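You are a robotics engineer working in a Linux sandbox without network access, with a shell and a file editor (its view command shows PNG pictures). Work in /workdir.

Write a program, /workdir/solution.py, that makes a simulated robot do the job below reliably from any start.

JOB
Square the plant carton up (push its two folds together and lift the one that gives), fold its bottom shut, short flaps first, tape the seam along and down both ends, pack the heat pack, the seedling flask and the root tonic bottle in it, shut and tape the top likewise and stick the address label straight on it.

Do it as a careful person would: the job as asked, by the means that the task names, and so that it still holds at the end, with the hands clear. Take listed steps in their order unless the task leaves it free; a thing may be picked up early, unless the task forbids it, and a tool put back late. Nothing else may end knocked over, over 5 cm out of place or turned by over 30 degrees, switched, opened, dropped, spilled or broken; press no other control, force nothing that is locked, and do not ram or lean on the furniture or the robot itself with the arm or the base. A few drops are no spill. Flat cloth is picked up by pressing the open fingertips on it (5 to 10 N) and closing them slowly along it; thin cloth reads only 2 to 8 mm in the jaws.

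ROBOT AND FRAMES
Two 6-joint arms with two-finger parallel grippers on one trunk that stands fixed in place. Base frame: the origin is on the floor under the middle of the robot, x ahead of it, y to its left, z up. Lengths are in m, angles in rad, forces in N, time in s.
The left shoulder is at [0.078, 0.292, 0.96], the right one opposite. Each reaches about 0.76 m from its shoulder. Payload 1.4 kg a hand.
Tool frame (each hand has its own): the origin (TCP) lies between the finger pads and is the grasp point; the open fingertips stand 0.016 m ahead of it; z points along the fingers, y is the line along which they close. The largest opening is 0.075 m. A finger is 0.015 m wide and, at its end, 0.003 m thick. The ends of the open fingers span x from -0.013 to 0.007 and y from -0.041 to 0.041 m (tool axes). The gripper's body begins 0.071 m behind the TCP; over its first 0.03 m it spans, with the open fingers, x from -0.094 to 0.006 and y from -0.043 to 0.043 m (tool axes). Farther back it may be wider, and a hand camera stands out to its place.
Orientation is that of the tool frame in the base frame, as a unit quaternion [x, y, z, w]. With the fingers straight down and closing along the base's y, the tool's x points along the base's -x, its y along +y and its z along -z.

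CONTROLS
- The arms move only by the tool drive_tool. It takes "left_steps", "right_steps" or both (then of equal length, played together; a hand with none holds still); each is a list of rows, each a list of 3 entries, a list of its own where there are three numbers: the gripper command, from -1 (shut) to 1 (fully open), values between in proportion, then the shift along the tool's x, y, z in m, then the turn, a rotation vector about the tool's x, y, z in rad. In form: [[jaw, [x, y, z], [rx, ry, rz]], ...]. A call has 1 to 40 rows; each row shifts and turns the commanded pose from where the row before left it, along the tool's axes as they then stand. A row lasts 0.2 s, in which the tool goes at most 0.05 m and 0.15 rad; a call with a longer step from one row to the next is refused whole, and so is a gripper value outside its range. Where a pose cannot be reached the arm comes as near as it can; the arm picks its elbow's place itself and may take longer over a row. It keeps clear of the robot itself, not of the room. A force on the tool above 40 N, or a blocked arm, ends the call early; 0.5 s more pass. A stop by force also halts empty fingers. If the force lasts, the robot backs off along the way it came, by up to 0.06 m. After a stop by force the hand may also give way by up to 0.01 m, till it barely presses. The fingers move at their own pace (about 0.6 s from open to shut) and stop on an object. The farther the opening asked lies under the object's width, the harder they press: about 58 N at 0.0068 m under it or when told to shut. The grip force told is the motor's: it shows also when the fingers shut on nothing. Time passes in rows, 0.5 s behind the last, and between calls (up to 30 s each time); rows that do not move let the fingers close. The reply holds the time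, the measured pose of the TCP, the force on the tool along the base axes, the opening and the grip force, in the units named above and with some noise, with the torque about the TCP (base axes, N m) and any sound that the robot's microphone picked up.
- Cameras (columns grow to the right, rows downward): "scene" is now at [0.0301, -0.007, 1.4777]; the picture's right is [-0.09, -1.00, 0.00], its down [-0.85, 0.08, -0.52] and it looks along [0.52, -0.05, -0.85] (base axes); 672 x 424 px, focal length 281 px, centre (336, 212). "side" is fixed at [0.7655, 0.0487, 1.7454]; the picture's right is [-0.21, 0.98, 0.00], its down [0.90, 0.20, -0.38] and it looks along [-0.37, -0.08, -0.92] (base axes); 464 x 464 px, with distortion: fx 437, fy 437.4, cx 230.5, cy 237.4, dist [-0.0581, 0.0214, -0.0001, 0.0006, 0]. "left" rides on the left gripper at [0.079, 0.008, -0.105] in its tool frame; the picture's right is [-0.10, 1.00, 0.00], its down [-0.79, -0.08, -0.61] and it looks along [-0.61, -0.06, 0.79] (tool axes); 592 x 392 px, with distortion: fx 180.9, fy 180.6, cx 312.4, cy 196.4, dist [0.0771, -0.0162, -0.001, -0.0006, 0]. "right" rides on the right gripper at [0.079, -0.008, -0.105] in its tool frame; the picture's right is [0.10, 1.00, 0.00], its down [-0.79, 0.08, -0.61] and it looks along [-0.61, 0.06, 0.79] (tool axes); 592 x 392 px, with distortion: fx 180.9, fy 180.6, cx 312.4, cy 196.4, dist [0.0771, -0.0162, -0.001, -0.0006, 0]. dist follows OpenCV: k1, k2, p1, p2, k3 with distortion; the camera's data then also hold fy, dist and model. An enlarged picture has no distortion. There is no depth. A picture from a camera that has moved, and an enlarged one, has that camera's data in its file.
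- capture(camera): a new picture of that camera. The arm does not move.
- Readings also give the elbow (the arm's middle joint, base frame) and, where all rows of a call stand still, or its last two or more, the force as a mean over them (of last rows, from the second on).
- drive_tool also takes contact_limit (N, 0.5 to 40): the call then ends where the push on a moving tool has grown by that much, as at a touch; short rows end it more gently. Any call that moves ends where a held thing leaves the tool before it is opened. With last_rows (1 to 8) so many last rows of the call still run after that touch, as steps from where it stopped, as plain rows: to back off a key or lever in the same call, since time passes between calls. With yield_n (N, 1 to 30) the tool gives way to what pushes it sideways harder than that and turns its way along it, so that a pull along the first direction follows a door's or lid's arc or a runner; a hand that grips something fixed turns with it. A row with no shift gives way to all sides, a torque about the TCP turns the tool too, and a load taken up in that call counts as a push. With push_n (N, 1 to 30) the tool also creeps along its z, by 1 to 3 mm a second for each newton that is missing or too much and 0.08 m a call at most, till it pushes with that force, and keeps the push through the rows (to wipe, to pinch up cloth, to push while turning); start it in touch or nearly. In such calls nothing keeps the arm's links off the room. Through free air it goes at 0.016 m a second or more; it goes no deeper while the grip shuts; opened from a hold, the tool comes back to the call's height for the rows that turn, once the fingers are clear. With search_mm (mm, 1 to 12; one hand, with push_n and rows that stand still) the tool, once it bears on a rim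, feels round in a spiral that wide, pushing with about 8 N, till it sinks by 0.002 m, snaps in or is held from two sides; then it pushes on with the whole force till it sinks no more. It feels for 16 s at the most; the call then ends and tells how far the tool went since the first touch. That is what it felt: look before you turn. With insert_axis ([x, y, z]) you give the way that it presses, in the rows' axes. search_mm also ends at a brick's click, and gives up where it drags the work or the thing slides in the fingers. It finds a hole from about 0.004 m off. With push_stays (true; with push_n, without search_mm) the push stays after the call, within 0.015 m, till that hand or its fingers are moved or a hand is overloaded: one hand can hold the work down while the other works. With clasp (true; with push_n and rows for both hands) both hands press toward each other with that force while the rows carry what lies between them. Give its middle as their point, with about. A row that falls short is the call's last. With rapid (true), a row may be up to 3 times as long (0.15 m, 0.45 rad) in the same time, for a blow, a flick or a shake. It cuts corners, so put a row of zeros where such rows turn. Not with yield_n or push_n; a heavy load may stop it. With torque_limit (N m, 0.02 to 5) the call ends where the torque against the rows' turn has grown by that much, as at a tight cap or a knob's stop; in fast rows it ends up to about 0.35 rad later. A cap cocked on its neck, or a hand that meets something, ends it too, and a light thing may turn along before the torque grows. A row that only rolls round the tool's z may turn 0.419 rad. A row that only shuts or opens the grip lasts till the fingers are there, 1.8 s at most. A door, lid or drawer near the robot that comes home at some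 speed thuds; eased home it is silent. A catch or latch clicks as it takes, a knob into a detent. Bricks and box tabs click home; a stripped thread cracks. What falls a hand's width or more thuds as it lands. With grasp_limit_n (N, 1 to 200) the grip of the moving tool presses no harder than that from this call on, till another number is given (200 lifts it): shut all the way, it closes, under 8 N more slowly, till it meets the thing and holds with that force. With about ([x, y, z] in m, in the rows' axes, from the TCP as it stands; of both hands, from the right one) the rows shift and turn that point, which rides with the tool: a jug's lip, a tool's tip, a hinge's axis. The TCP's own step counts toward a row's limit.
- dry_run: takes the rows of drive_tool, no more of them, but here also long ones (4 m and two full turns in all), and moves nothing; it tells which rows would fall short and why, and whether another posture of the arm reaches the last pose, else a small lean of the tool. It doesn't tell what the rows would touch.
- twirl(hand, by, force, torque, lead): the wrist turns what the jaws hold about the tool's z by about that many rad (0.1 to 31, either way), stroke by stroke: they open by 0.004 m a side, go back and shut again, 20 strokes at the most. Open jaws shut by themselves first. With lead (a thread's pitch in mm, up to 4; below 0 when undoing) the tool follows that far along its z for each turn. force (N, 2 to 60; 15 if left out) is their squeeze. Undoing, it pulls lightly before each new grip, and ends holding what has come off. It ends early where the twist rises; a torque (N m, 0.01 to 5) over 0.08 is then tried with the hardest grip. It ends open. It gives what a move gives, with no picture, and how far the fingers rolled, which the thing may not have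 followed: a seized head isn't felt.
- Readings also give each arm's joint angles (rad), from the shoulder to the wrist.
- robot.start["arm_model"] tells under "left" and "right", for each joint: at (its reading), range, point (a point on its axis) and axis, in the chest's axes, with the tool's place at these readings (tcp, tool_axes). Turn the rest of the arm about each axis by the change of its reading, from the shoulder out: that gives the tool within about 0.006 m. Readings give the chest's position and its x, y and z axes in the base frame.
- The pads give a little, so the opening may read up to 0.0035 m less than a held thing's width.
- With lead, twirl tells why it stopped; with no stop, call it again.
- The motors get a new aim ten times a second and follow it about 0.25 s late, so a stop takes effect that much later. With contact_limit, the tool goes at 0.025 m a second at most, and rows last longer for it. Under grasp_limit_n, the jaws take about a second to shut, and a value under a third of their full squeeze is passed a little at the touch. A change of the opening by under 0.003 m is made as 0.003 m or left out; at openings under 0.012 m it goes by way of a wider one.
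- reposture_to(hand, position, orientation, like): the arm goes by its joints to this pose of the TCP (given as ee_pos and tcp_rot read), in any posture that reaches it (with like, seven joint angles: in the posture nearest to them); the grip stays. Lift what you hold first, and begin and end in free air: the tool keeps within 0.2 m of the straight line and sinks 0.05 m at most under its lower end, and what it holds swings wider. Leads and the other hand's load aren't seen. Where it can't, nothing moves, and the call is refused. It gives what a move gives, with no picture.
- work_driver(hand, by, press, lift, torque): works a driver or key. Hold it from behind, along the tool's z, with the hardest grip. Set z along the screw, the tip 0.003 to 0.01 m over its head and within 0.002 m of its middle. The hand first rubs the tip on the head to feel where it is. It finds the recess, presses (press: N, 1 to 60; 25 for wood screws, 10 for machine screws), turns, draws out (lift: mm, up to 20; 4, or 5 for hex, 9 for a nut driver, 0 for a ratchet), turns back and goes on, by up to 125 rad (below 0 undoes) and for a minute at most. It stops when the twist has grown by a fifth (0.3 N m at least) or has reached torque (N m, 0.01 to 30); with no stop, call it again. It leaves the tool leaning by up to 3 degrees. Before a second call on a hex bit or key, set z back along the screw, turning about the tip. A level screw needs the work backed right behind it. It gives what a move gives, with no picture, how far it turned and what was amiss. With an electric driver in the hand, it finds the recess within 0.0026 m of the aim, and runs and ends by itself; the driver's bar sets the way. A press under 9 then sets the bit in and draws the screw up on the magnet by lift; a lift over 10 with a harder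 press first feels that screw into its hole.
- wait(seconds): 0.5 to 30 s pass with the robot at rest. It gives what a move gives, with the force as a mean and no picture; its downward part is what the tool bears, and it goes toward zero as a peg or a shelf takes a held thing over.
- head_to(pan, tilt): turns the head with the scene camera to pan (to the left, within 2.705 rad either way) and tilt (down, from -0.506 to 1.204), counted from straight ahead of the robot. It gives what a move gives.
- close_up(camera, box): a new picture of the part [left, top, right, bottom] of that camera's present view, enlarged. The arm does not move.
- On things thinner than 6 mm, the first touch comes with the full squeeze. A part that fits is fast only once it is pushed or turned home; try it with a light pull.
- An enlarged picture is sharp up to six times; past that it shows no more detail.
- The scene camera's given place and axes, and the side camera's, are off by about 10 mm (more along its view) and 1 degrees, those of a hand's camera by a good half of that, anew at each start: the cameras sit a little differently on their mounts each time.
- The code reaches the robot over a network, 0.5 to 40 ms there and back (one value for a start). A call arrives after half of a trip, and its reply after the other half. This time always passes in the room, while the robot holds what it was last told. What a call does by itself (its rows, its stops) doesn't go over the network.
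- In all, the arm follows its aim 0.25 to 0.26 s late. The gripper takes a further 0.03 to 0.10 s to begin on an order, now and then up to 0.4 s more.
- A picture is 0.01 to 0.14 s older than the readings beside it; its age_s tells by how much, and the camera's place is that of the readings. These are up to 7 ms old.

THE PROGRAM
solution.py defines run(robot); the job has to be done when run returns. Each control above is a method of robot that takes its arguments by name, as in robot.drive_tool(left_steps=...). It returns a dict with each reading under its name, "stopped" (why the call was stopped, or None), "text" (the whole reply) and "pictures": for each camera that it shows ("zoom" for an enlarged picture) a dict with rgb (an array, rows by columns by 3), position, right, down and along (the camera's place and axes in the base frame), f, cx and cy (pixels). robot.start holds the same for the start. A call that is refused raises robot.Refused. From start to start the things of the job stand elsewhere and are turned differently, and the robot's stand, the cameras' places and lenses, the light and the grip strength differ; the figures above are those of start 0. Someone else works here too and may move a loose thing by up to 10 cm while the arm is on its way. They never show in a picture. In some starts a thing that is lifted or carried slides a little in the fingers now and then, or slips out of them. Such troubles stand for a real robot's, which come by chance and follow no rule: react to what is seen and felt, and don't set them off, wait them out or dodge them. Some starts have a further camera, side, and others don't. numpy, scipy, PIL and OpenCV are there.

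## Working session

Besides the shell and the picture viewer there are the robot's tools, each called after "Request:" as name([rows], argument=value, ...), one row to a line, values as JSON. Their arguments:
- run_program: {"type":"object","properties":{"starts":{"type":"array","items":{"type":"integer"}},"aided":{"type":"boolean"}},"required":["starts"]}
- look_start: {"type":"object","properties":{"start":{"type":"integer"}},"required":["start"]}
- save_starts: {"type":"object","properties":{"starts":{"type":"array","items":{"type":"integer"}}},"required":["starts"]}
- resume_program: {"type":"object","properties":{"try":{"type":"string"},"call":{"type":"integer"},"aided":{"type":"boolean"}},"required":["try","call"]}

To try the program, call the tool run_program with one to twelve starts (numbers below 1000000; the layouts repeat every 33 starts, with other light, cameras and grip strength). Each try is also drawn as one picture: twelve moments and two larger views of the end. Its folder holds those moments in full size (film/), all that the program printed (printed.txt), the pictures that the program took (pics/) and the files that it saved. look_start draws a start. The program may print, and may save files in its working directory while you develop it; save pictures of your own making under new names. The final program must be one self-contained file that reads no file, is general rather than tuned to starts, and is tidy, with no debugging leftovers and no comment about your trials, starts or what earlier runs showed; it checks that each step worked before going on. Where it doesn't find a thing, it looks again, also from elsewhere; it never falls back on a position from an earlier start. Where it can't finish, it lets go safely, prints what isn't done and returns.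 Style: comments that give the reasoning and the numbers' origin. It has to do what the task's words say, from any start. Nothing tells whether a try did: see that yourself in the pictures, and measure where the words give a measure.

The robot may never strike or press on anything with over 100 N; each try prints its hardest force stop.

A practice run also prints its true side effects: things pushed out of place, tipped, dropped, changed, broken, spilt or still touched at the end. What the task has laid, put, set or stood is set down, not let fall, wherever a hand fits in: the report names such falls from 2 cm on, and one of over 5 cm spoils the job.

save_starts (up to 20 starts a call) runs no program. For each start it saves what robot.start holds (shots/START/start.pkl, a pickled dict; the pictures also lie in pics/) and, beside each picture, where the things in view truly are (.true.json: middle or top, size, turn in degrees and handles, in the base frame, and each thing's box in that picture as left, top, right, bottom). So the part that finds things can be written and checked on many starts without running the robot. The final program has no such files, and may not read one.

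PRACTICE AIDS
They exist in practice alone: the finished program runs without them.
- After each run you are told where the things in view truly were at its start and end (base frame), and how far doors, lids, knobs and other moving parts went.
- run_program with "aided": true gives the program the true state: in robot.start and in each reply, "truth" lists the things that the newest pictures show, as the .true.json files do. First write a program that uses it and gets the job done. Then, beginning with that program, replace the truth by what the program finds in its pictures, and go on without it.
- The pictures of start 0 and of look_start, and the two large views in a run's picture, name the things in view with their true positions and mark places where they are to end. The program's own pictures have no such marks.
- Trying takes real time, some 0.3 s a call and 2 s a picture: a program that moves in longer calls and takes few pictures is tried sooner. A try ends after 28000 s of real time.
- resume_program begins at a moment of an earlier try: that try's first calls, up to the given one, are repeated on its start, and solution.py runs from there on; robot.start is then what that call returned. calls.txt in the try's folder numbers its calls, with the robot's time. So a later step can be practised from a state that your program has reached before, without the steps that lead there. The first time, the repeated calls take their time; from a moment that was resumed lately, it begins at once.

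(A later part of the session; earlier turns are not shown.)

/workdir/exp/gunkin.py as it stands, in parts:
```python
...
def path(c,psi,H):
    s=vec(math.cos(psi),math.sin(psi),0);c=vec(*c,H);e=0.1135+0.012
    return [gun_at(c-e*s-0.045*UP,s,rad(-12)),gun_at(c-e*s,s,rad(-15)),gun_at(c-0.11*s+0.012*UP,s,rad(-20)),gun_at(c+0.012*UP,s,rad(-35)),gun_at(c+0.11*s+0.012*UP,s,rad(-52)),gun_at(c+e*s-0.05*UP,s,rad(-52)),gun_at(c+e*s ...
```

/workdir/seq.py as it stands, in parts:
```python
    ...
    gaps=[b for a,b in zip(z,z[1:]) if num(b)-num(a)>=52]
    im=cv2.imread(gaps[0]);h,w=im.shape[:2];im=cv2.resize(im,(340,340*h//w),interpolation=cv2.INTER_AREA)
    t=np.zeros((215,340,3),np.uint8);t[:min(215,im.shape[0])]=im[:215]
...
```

View /workdir/runs/184_start389/film.png

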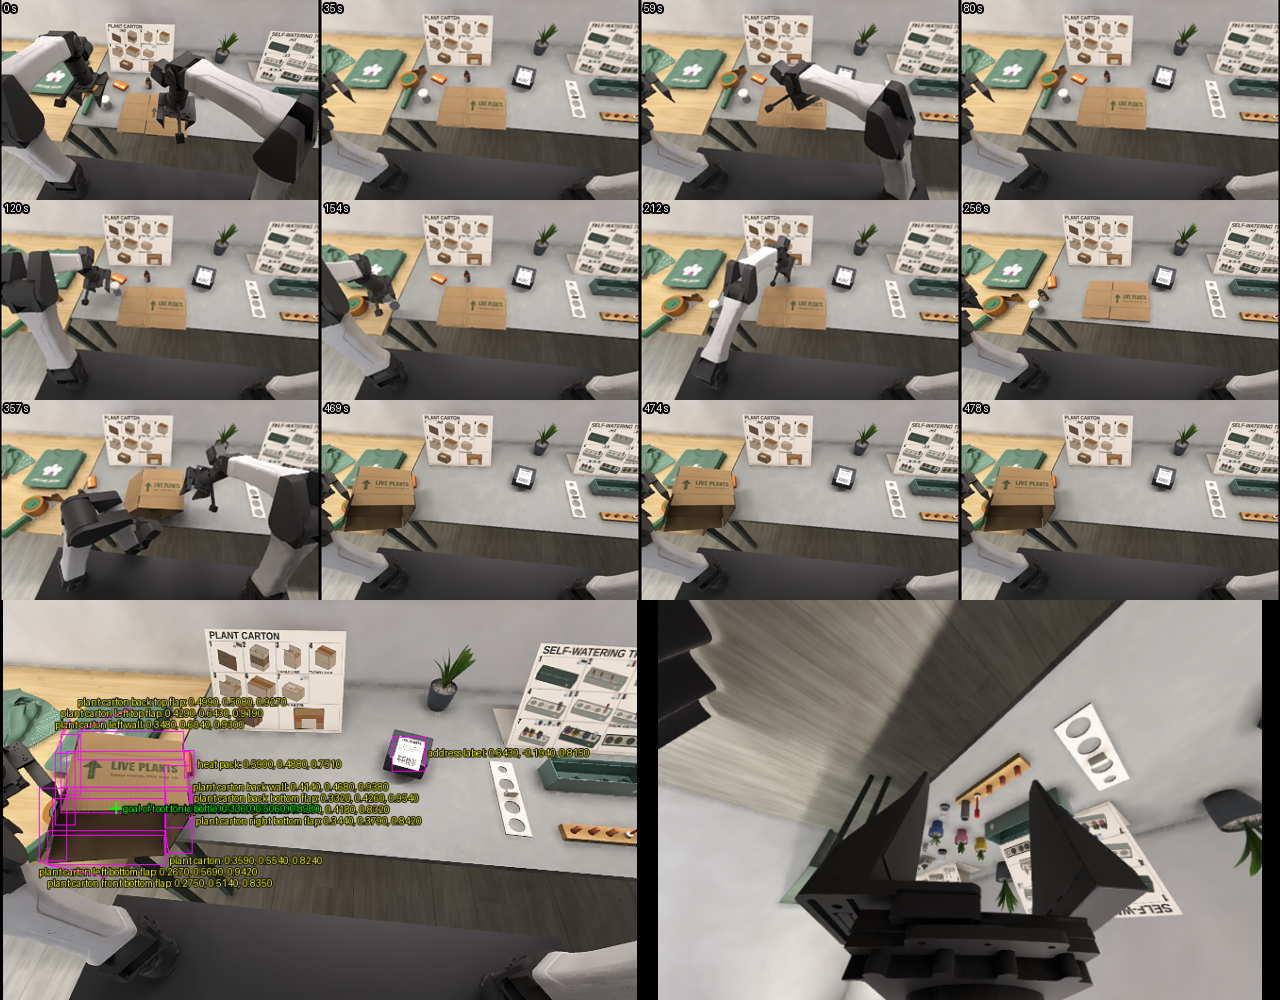

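```bash
cd /workdir; sed -i 's/    im=cv2.imread(gaps\[0\])/    if not gaps: ims.append(np.zeros((215,340,3),np.uint8)); continue\n    im=cv2.imread(gaps[0])/' seq.py; python3 seq.py 184 >/dev/null; cp /tmp/a.png /tmp/seq184.png; ls runs/184_start389/pics/*.png | xargs -n1 basename | sort -n | tail -24 | tr '\n' ' '; echo; tail -62 runs/184_start389/calls.txt | cut -c1-70 | paste - - ; ./mont 4 330 $(ls runs/184_start389/pics/*_{scene,zoom}.png | sort -V | tail -16); cp /tmp/a.png /tmp/f389.png
```

```text
357_zoom.png 358_zoom.png 359_zoom.png 360_zoom.png 361_zoom.png 362_scene.png 363_zoom.png 364_zoom.png 365_zoom.png 366_zoom.png 367_zoom.png 368_scene.png 369_zoom.png 370_zoom.png 371_zoom.png 372_zoom.png 373_zoom.png 374_scene.png 375_zoom.png 376_zoom.png 377_zoom.png 378_zoom.png 379_zoom.png 380_scene.png 
279 393.1 s drive_tool	280 393.1 s close_up
281 398.8 s drive_tool	282 406.3 s drive_tool
283 407.8 s drive_tool	284 408.8 s drive_tool
285 409.9 s drive_tool	286 414.9 s drive_tool
287 421.4 s wait	288 424.1 s drive_tool
289 426.1 s drive_tool	290 427.0 s drive_tool
291 428.4 s drive_tool	292 433.4 s drive_tool
293 440.8 s drive_tool	294 440.9 s close_up
295 441.1 s close_up	296 452.0 s drive_tool
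297 452.0 s close_up	298 452.1 s close_up
299 454.5 s drive_tool	300 455.2 s drive_tool
301 456.3 s drive_tool	302 459.9 s drive_tool
303 460.0 s close_up	304 460.3 s close_up
305 464.4 s close_up	306 465.1 s close_up
307 465.4 s close_up	308 465.7 s close_up
309 466.1 s capture	310 466.5 s close_up
311 466.6 s close_up	312 467.7 s close_up
313 468.4 s close_up	314 468.7 s close_up
315 469.0 s close_up	316 469.4 s capture
317 469.8 s close_up	318 469.9 s close_up
319 470.6 s close_up	320 470.9 s close_up
321 471.3 s close_up	322 471.7 s capture
323 472.0 s close_up	324 472.1 s close_up
325 472.8 s close_up	326 473.2 s close_up
327 473.5 s close_up	328 473.9 s capture
329 474.3 s close_up	330 474.4 s close_up
331 475.1 s close_up	332 475.5 s close_up
333 475.8 s close_up	334 476.2 s capture
335 476.5 s close_up	336 476.6 s close_up
337 477.3 s close_up	338 477.6 s close_up
339 477.9 s close_up	340 478.4 s capture
```

View /tmp/ends184.png

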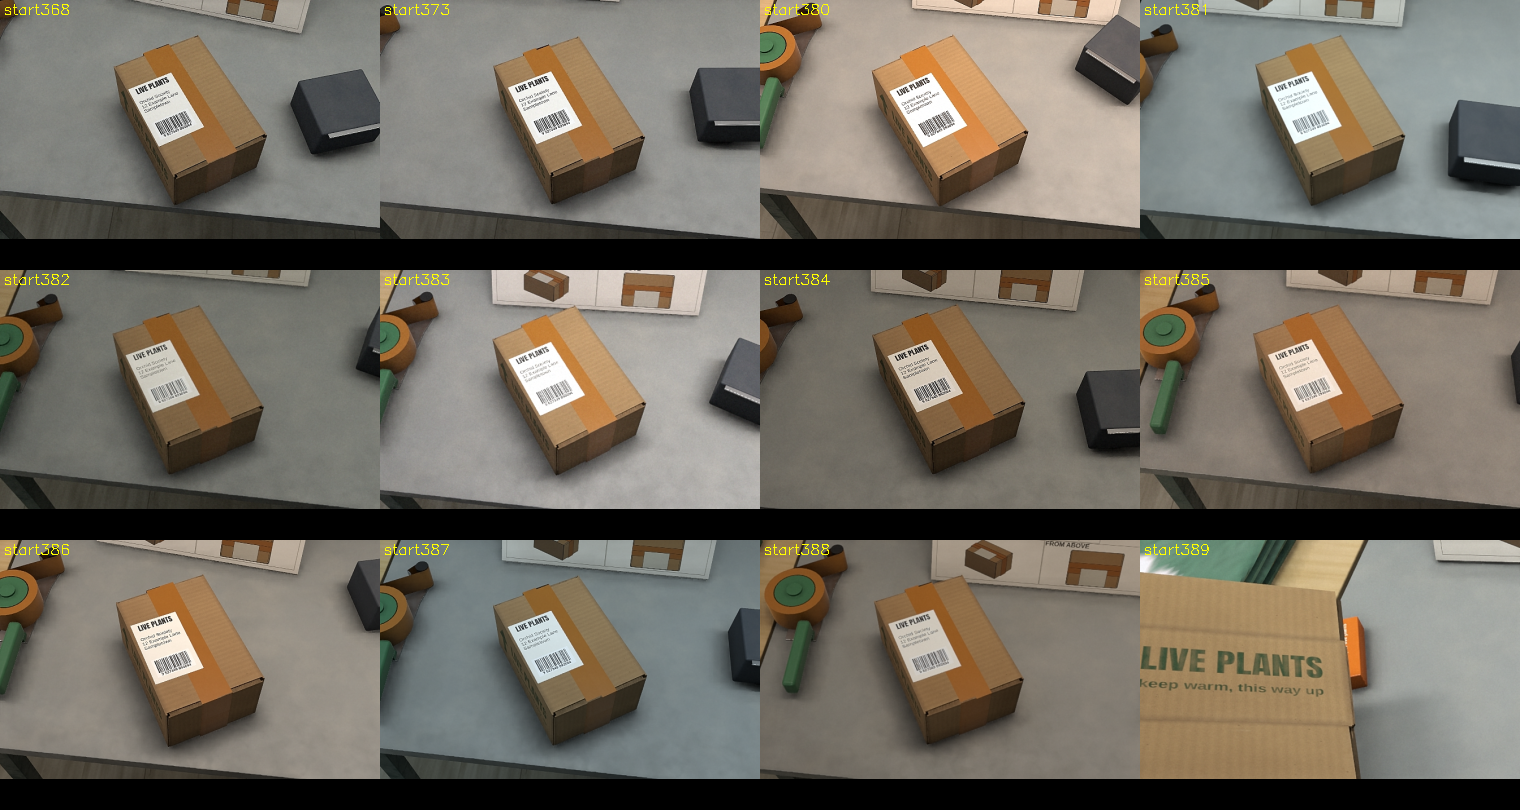

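View /tmp/seq184.png

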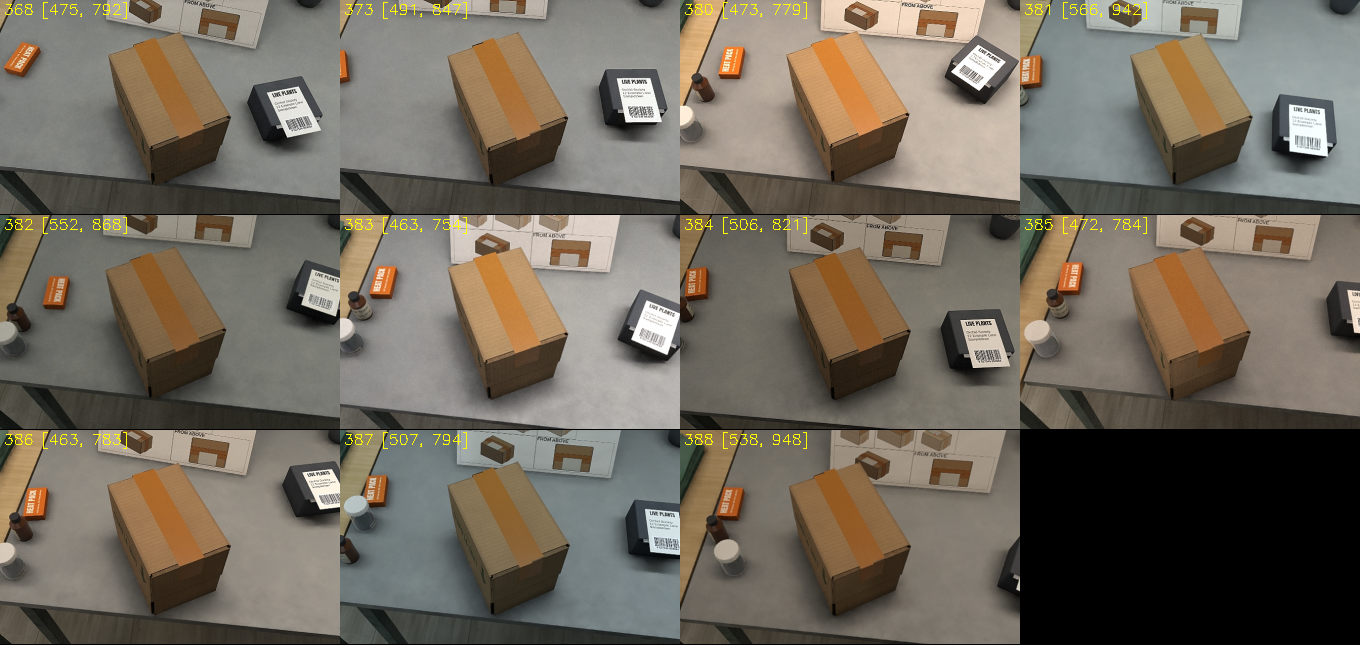

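```bash
cd /workdir; ./mont 4 330 $(ls runs/184_start389/pics/*_{scene,zoom}.png | sort -V | awk -F/ '{n=$NF+0; if(n>=205 && n<=345) print}' | tail -20); cp /tmp/a.png /tmp/f389.png; ls runs/184_start389/pics/*.png | xargs -n1 basename | sort -n | awk '{n=$1+0; if(n>=195 && n<=350) printf "%s ", $1}'
```

```text
198_left.png 203_left.png 224_zoom.png 225_zoom.png 226_zoom.png 227_zoom.png 228_zoom.png 229_zoom.png 230_zoom.png 231_zoom.png 232_zoom.png 233_zoom.png 234_scene.png 235_zoom.png 238_zoom.png 248_scene.png 249_zoom.png 252_zoom.png 284_zoom.png 301_zoom.png 317_zoom.png 333_zoom.png 334_zoom.png 337_zoom.png 338_zoom.png 343_zoom.png 344_zoom.png 345_zoom.png 346_zoom.png 347_zoom.png 348_zoom.png 349_scene.png 350_zoom.png 
```

View /tmp/f389.png

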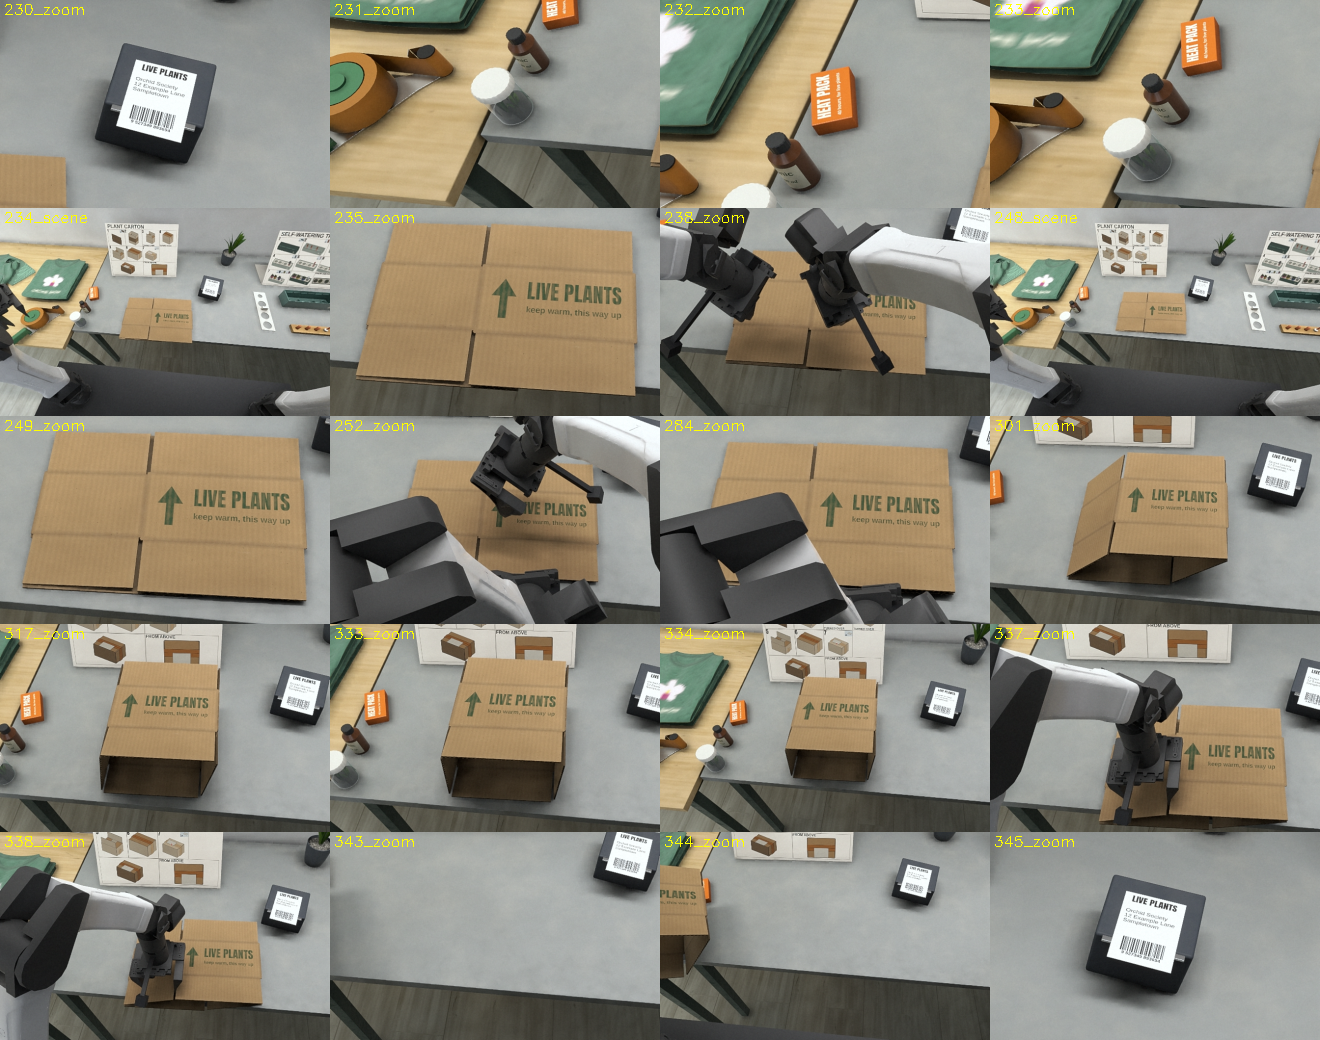

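```bash
cd /workdir; cat > /tmp/pk.py <<'EOF'
import glob,os,cv2,numpy as np
num=lambda f:int(os.path.basename(f).split('_')[0])
def tile(s,f,W=250,H=165):
    im=cv2.imread(f);h,w=im.shape[:2];k=min(W/w,H/h);im=cv2.resize(im,(int(w*k),int(h*k)),interpolation=cv2.INTER_AREA)
    t=np.zeros((H,W,3),np.uint8);t[:im.shape[0],:im.shape[1]]=im;cv2.putText(t,'%s %d'%(s,num(f)),(3,14),0,0.5,(0,255,255),1);return t
rows=[]
for s,a,b,n in ((382,630,715,12),(385,600,635,6),(388,625,775,18),(384,112,185,6),(387,165,215,6)):
    z=[f for f in sorted(glob.glob('runs/184_start%d/pics/*_zoom.png'%s),key=num) if a<=num(f)<=b]
    print(s,[num(f) for f in z])
    z=[z[int(round(i))] for i in np.linspace(0,len(z)-1,n)]
    rows+=[tile(s,f) for f in z]
cv2.imwrite('/tmp/a.png',np.vstack([np.hstack(rows[i:i+6]) for i in range(0,len(rows),6)]))
EOF
python3 /tmp/pk.py
```

```text
382 [630, 631, 656, 657, 658, 659, 680, 681, 682, 701, 702, 704]
385 [620, 621, 623, 632, 633]
388 [645, 646, 647, 666, 667, 668, 689, 690, 691, 718, 719, 720, 739, 740, 741, 763, 764, 766]
384 [112, 113, 114, 125, 126, 127, 128, 129, 149, 150, 151, 152, 154, 177, 178, 179, 180, 181]
387 [182, 183, 184, 185, 186, 191, 195]
```

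View /tmp/a.png

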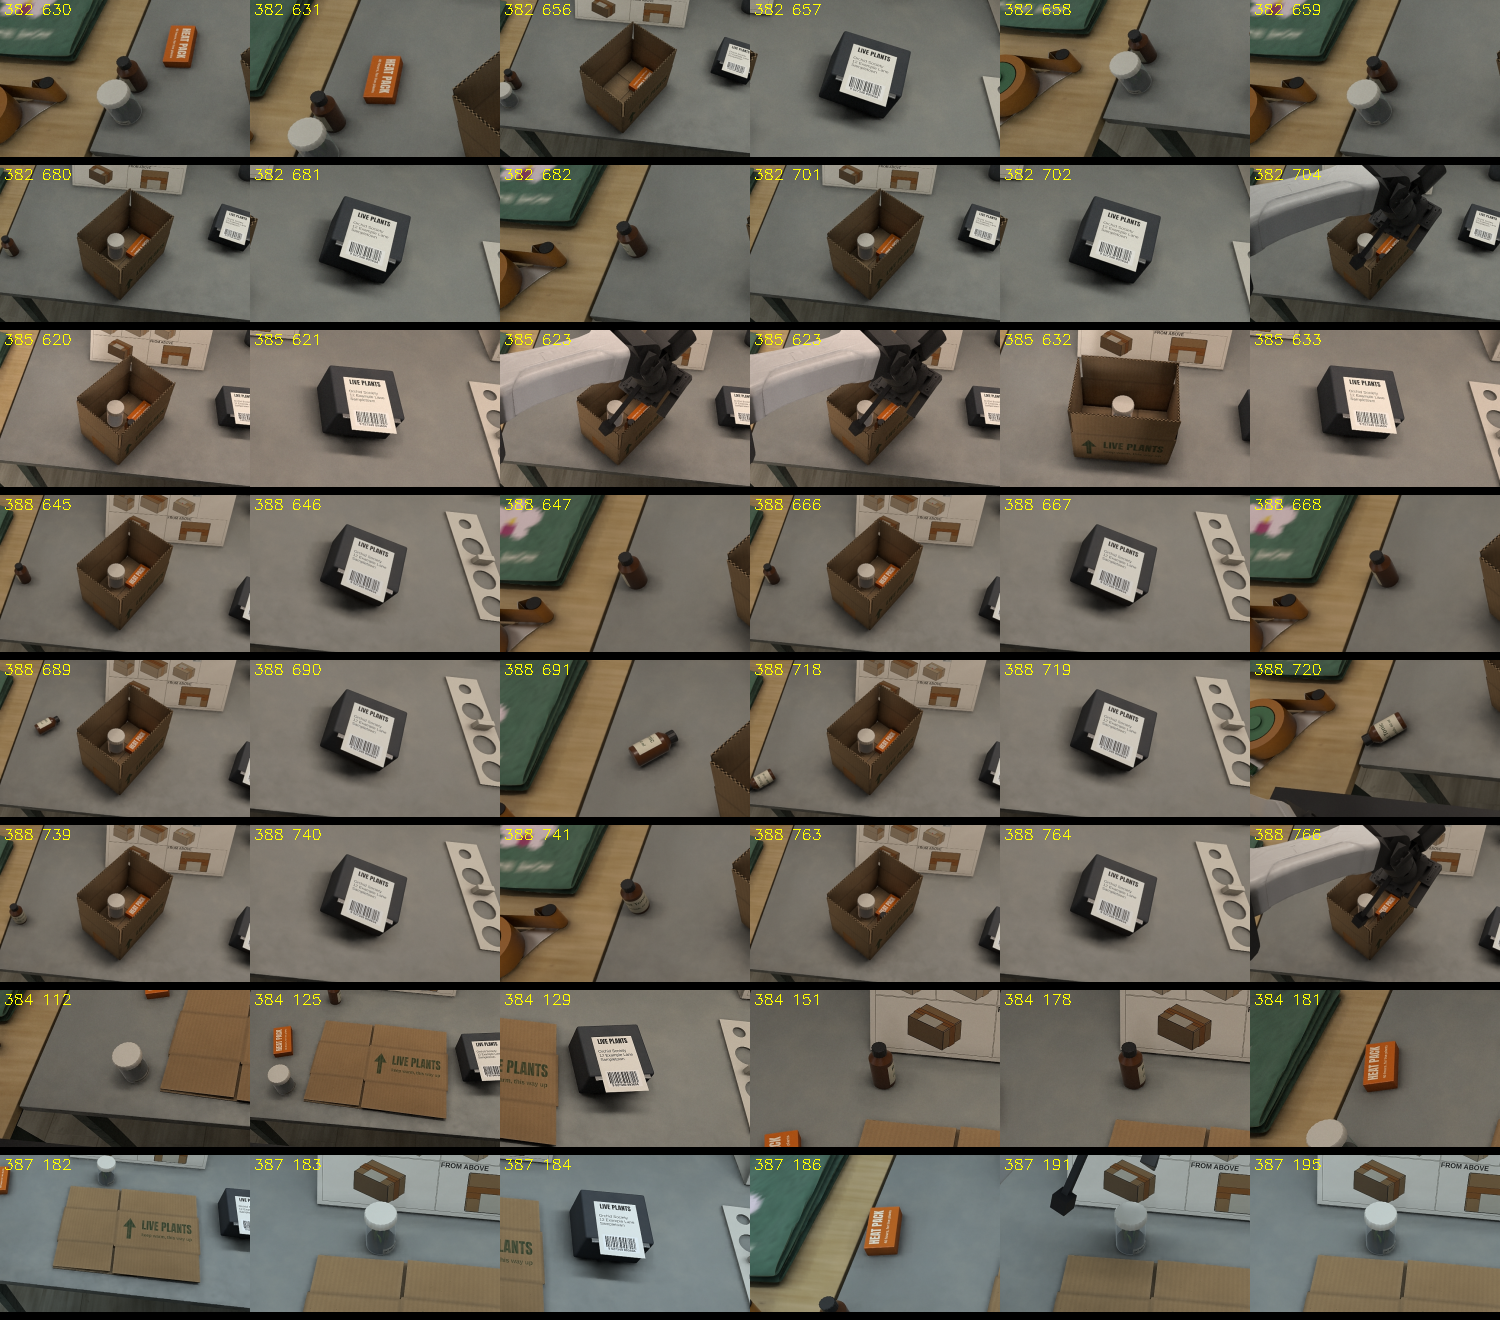

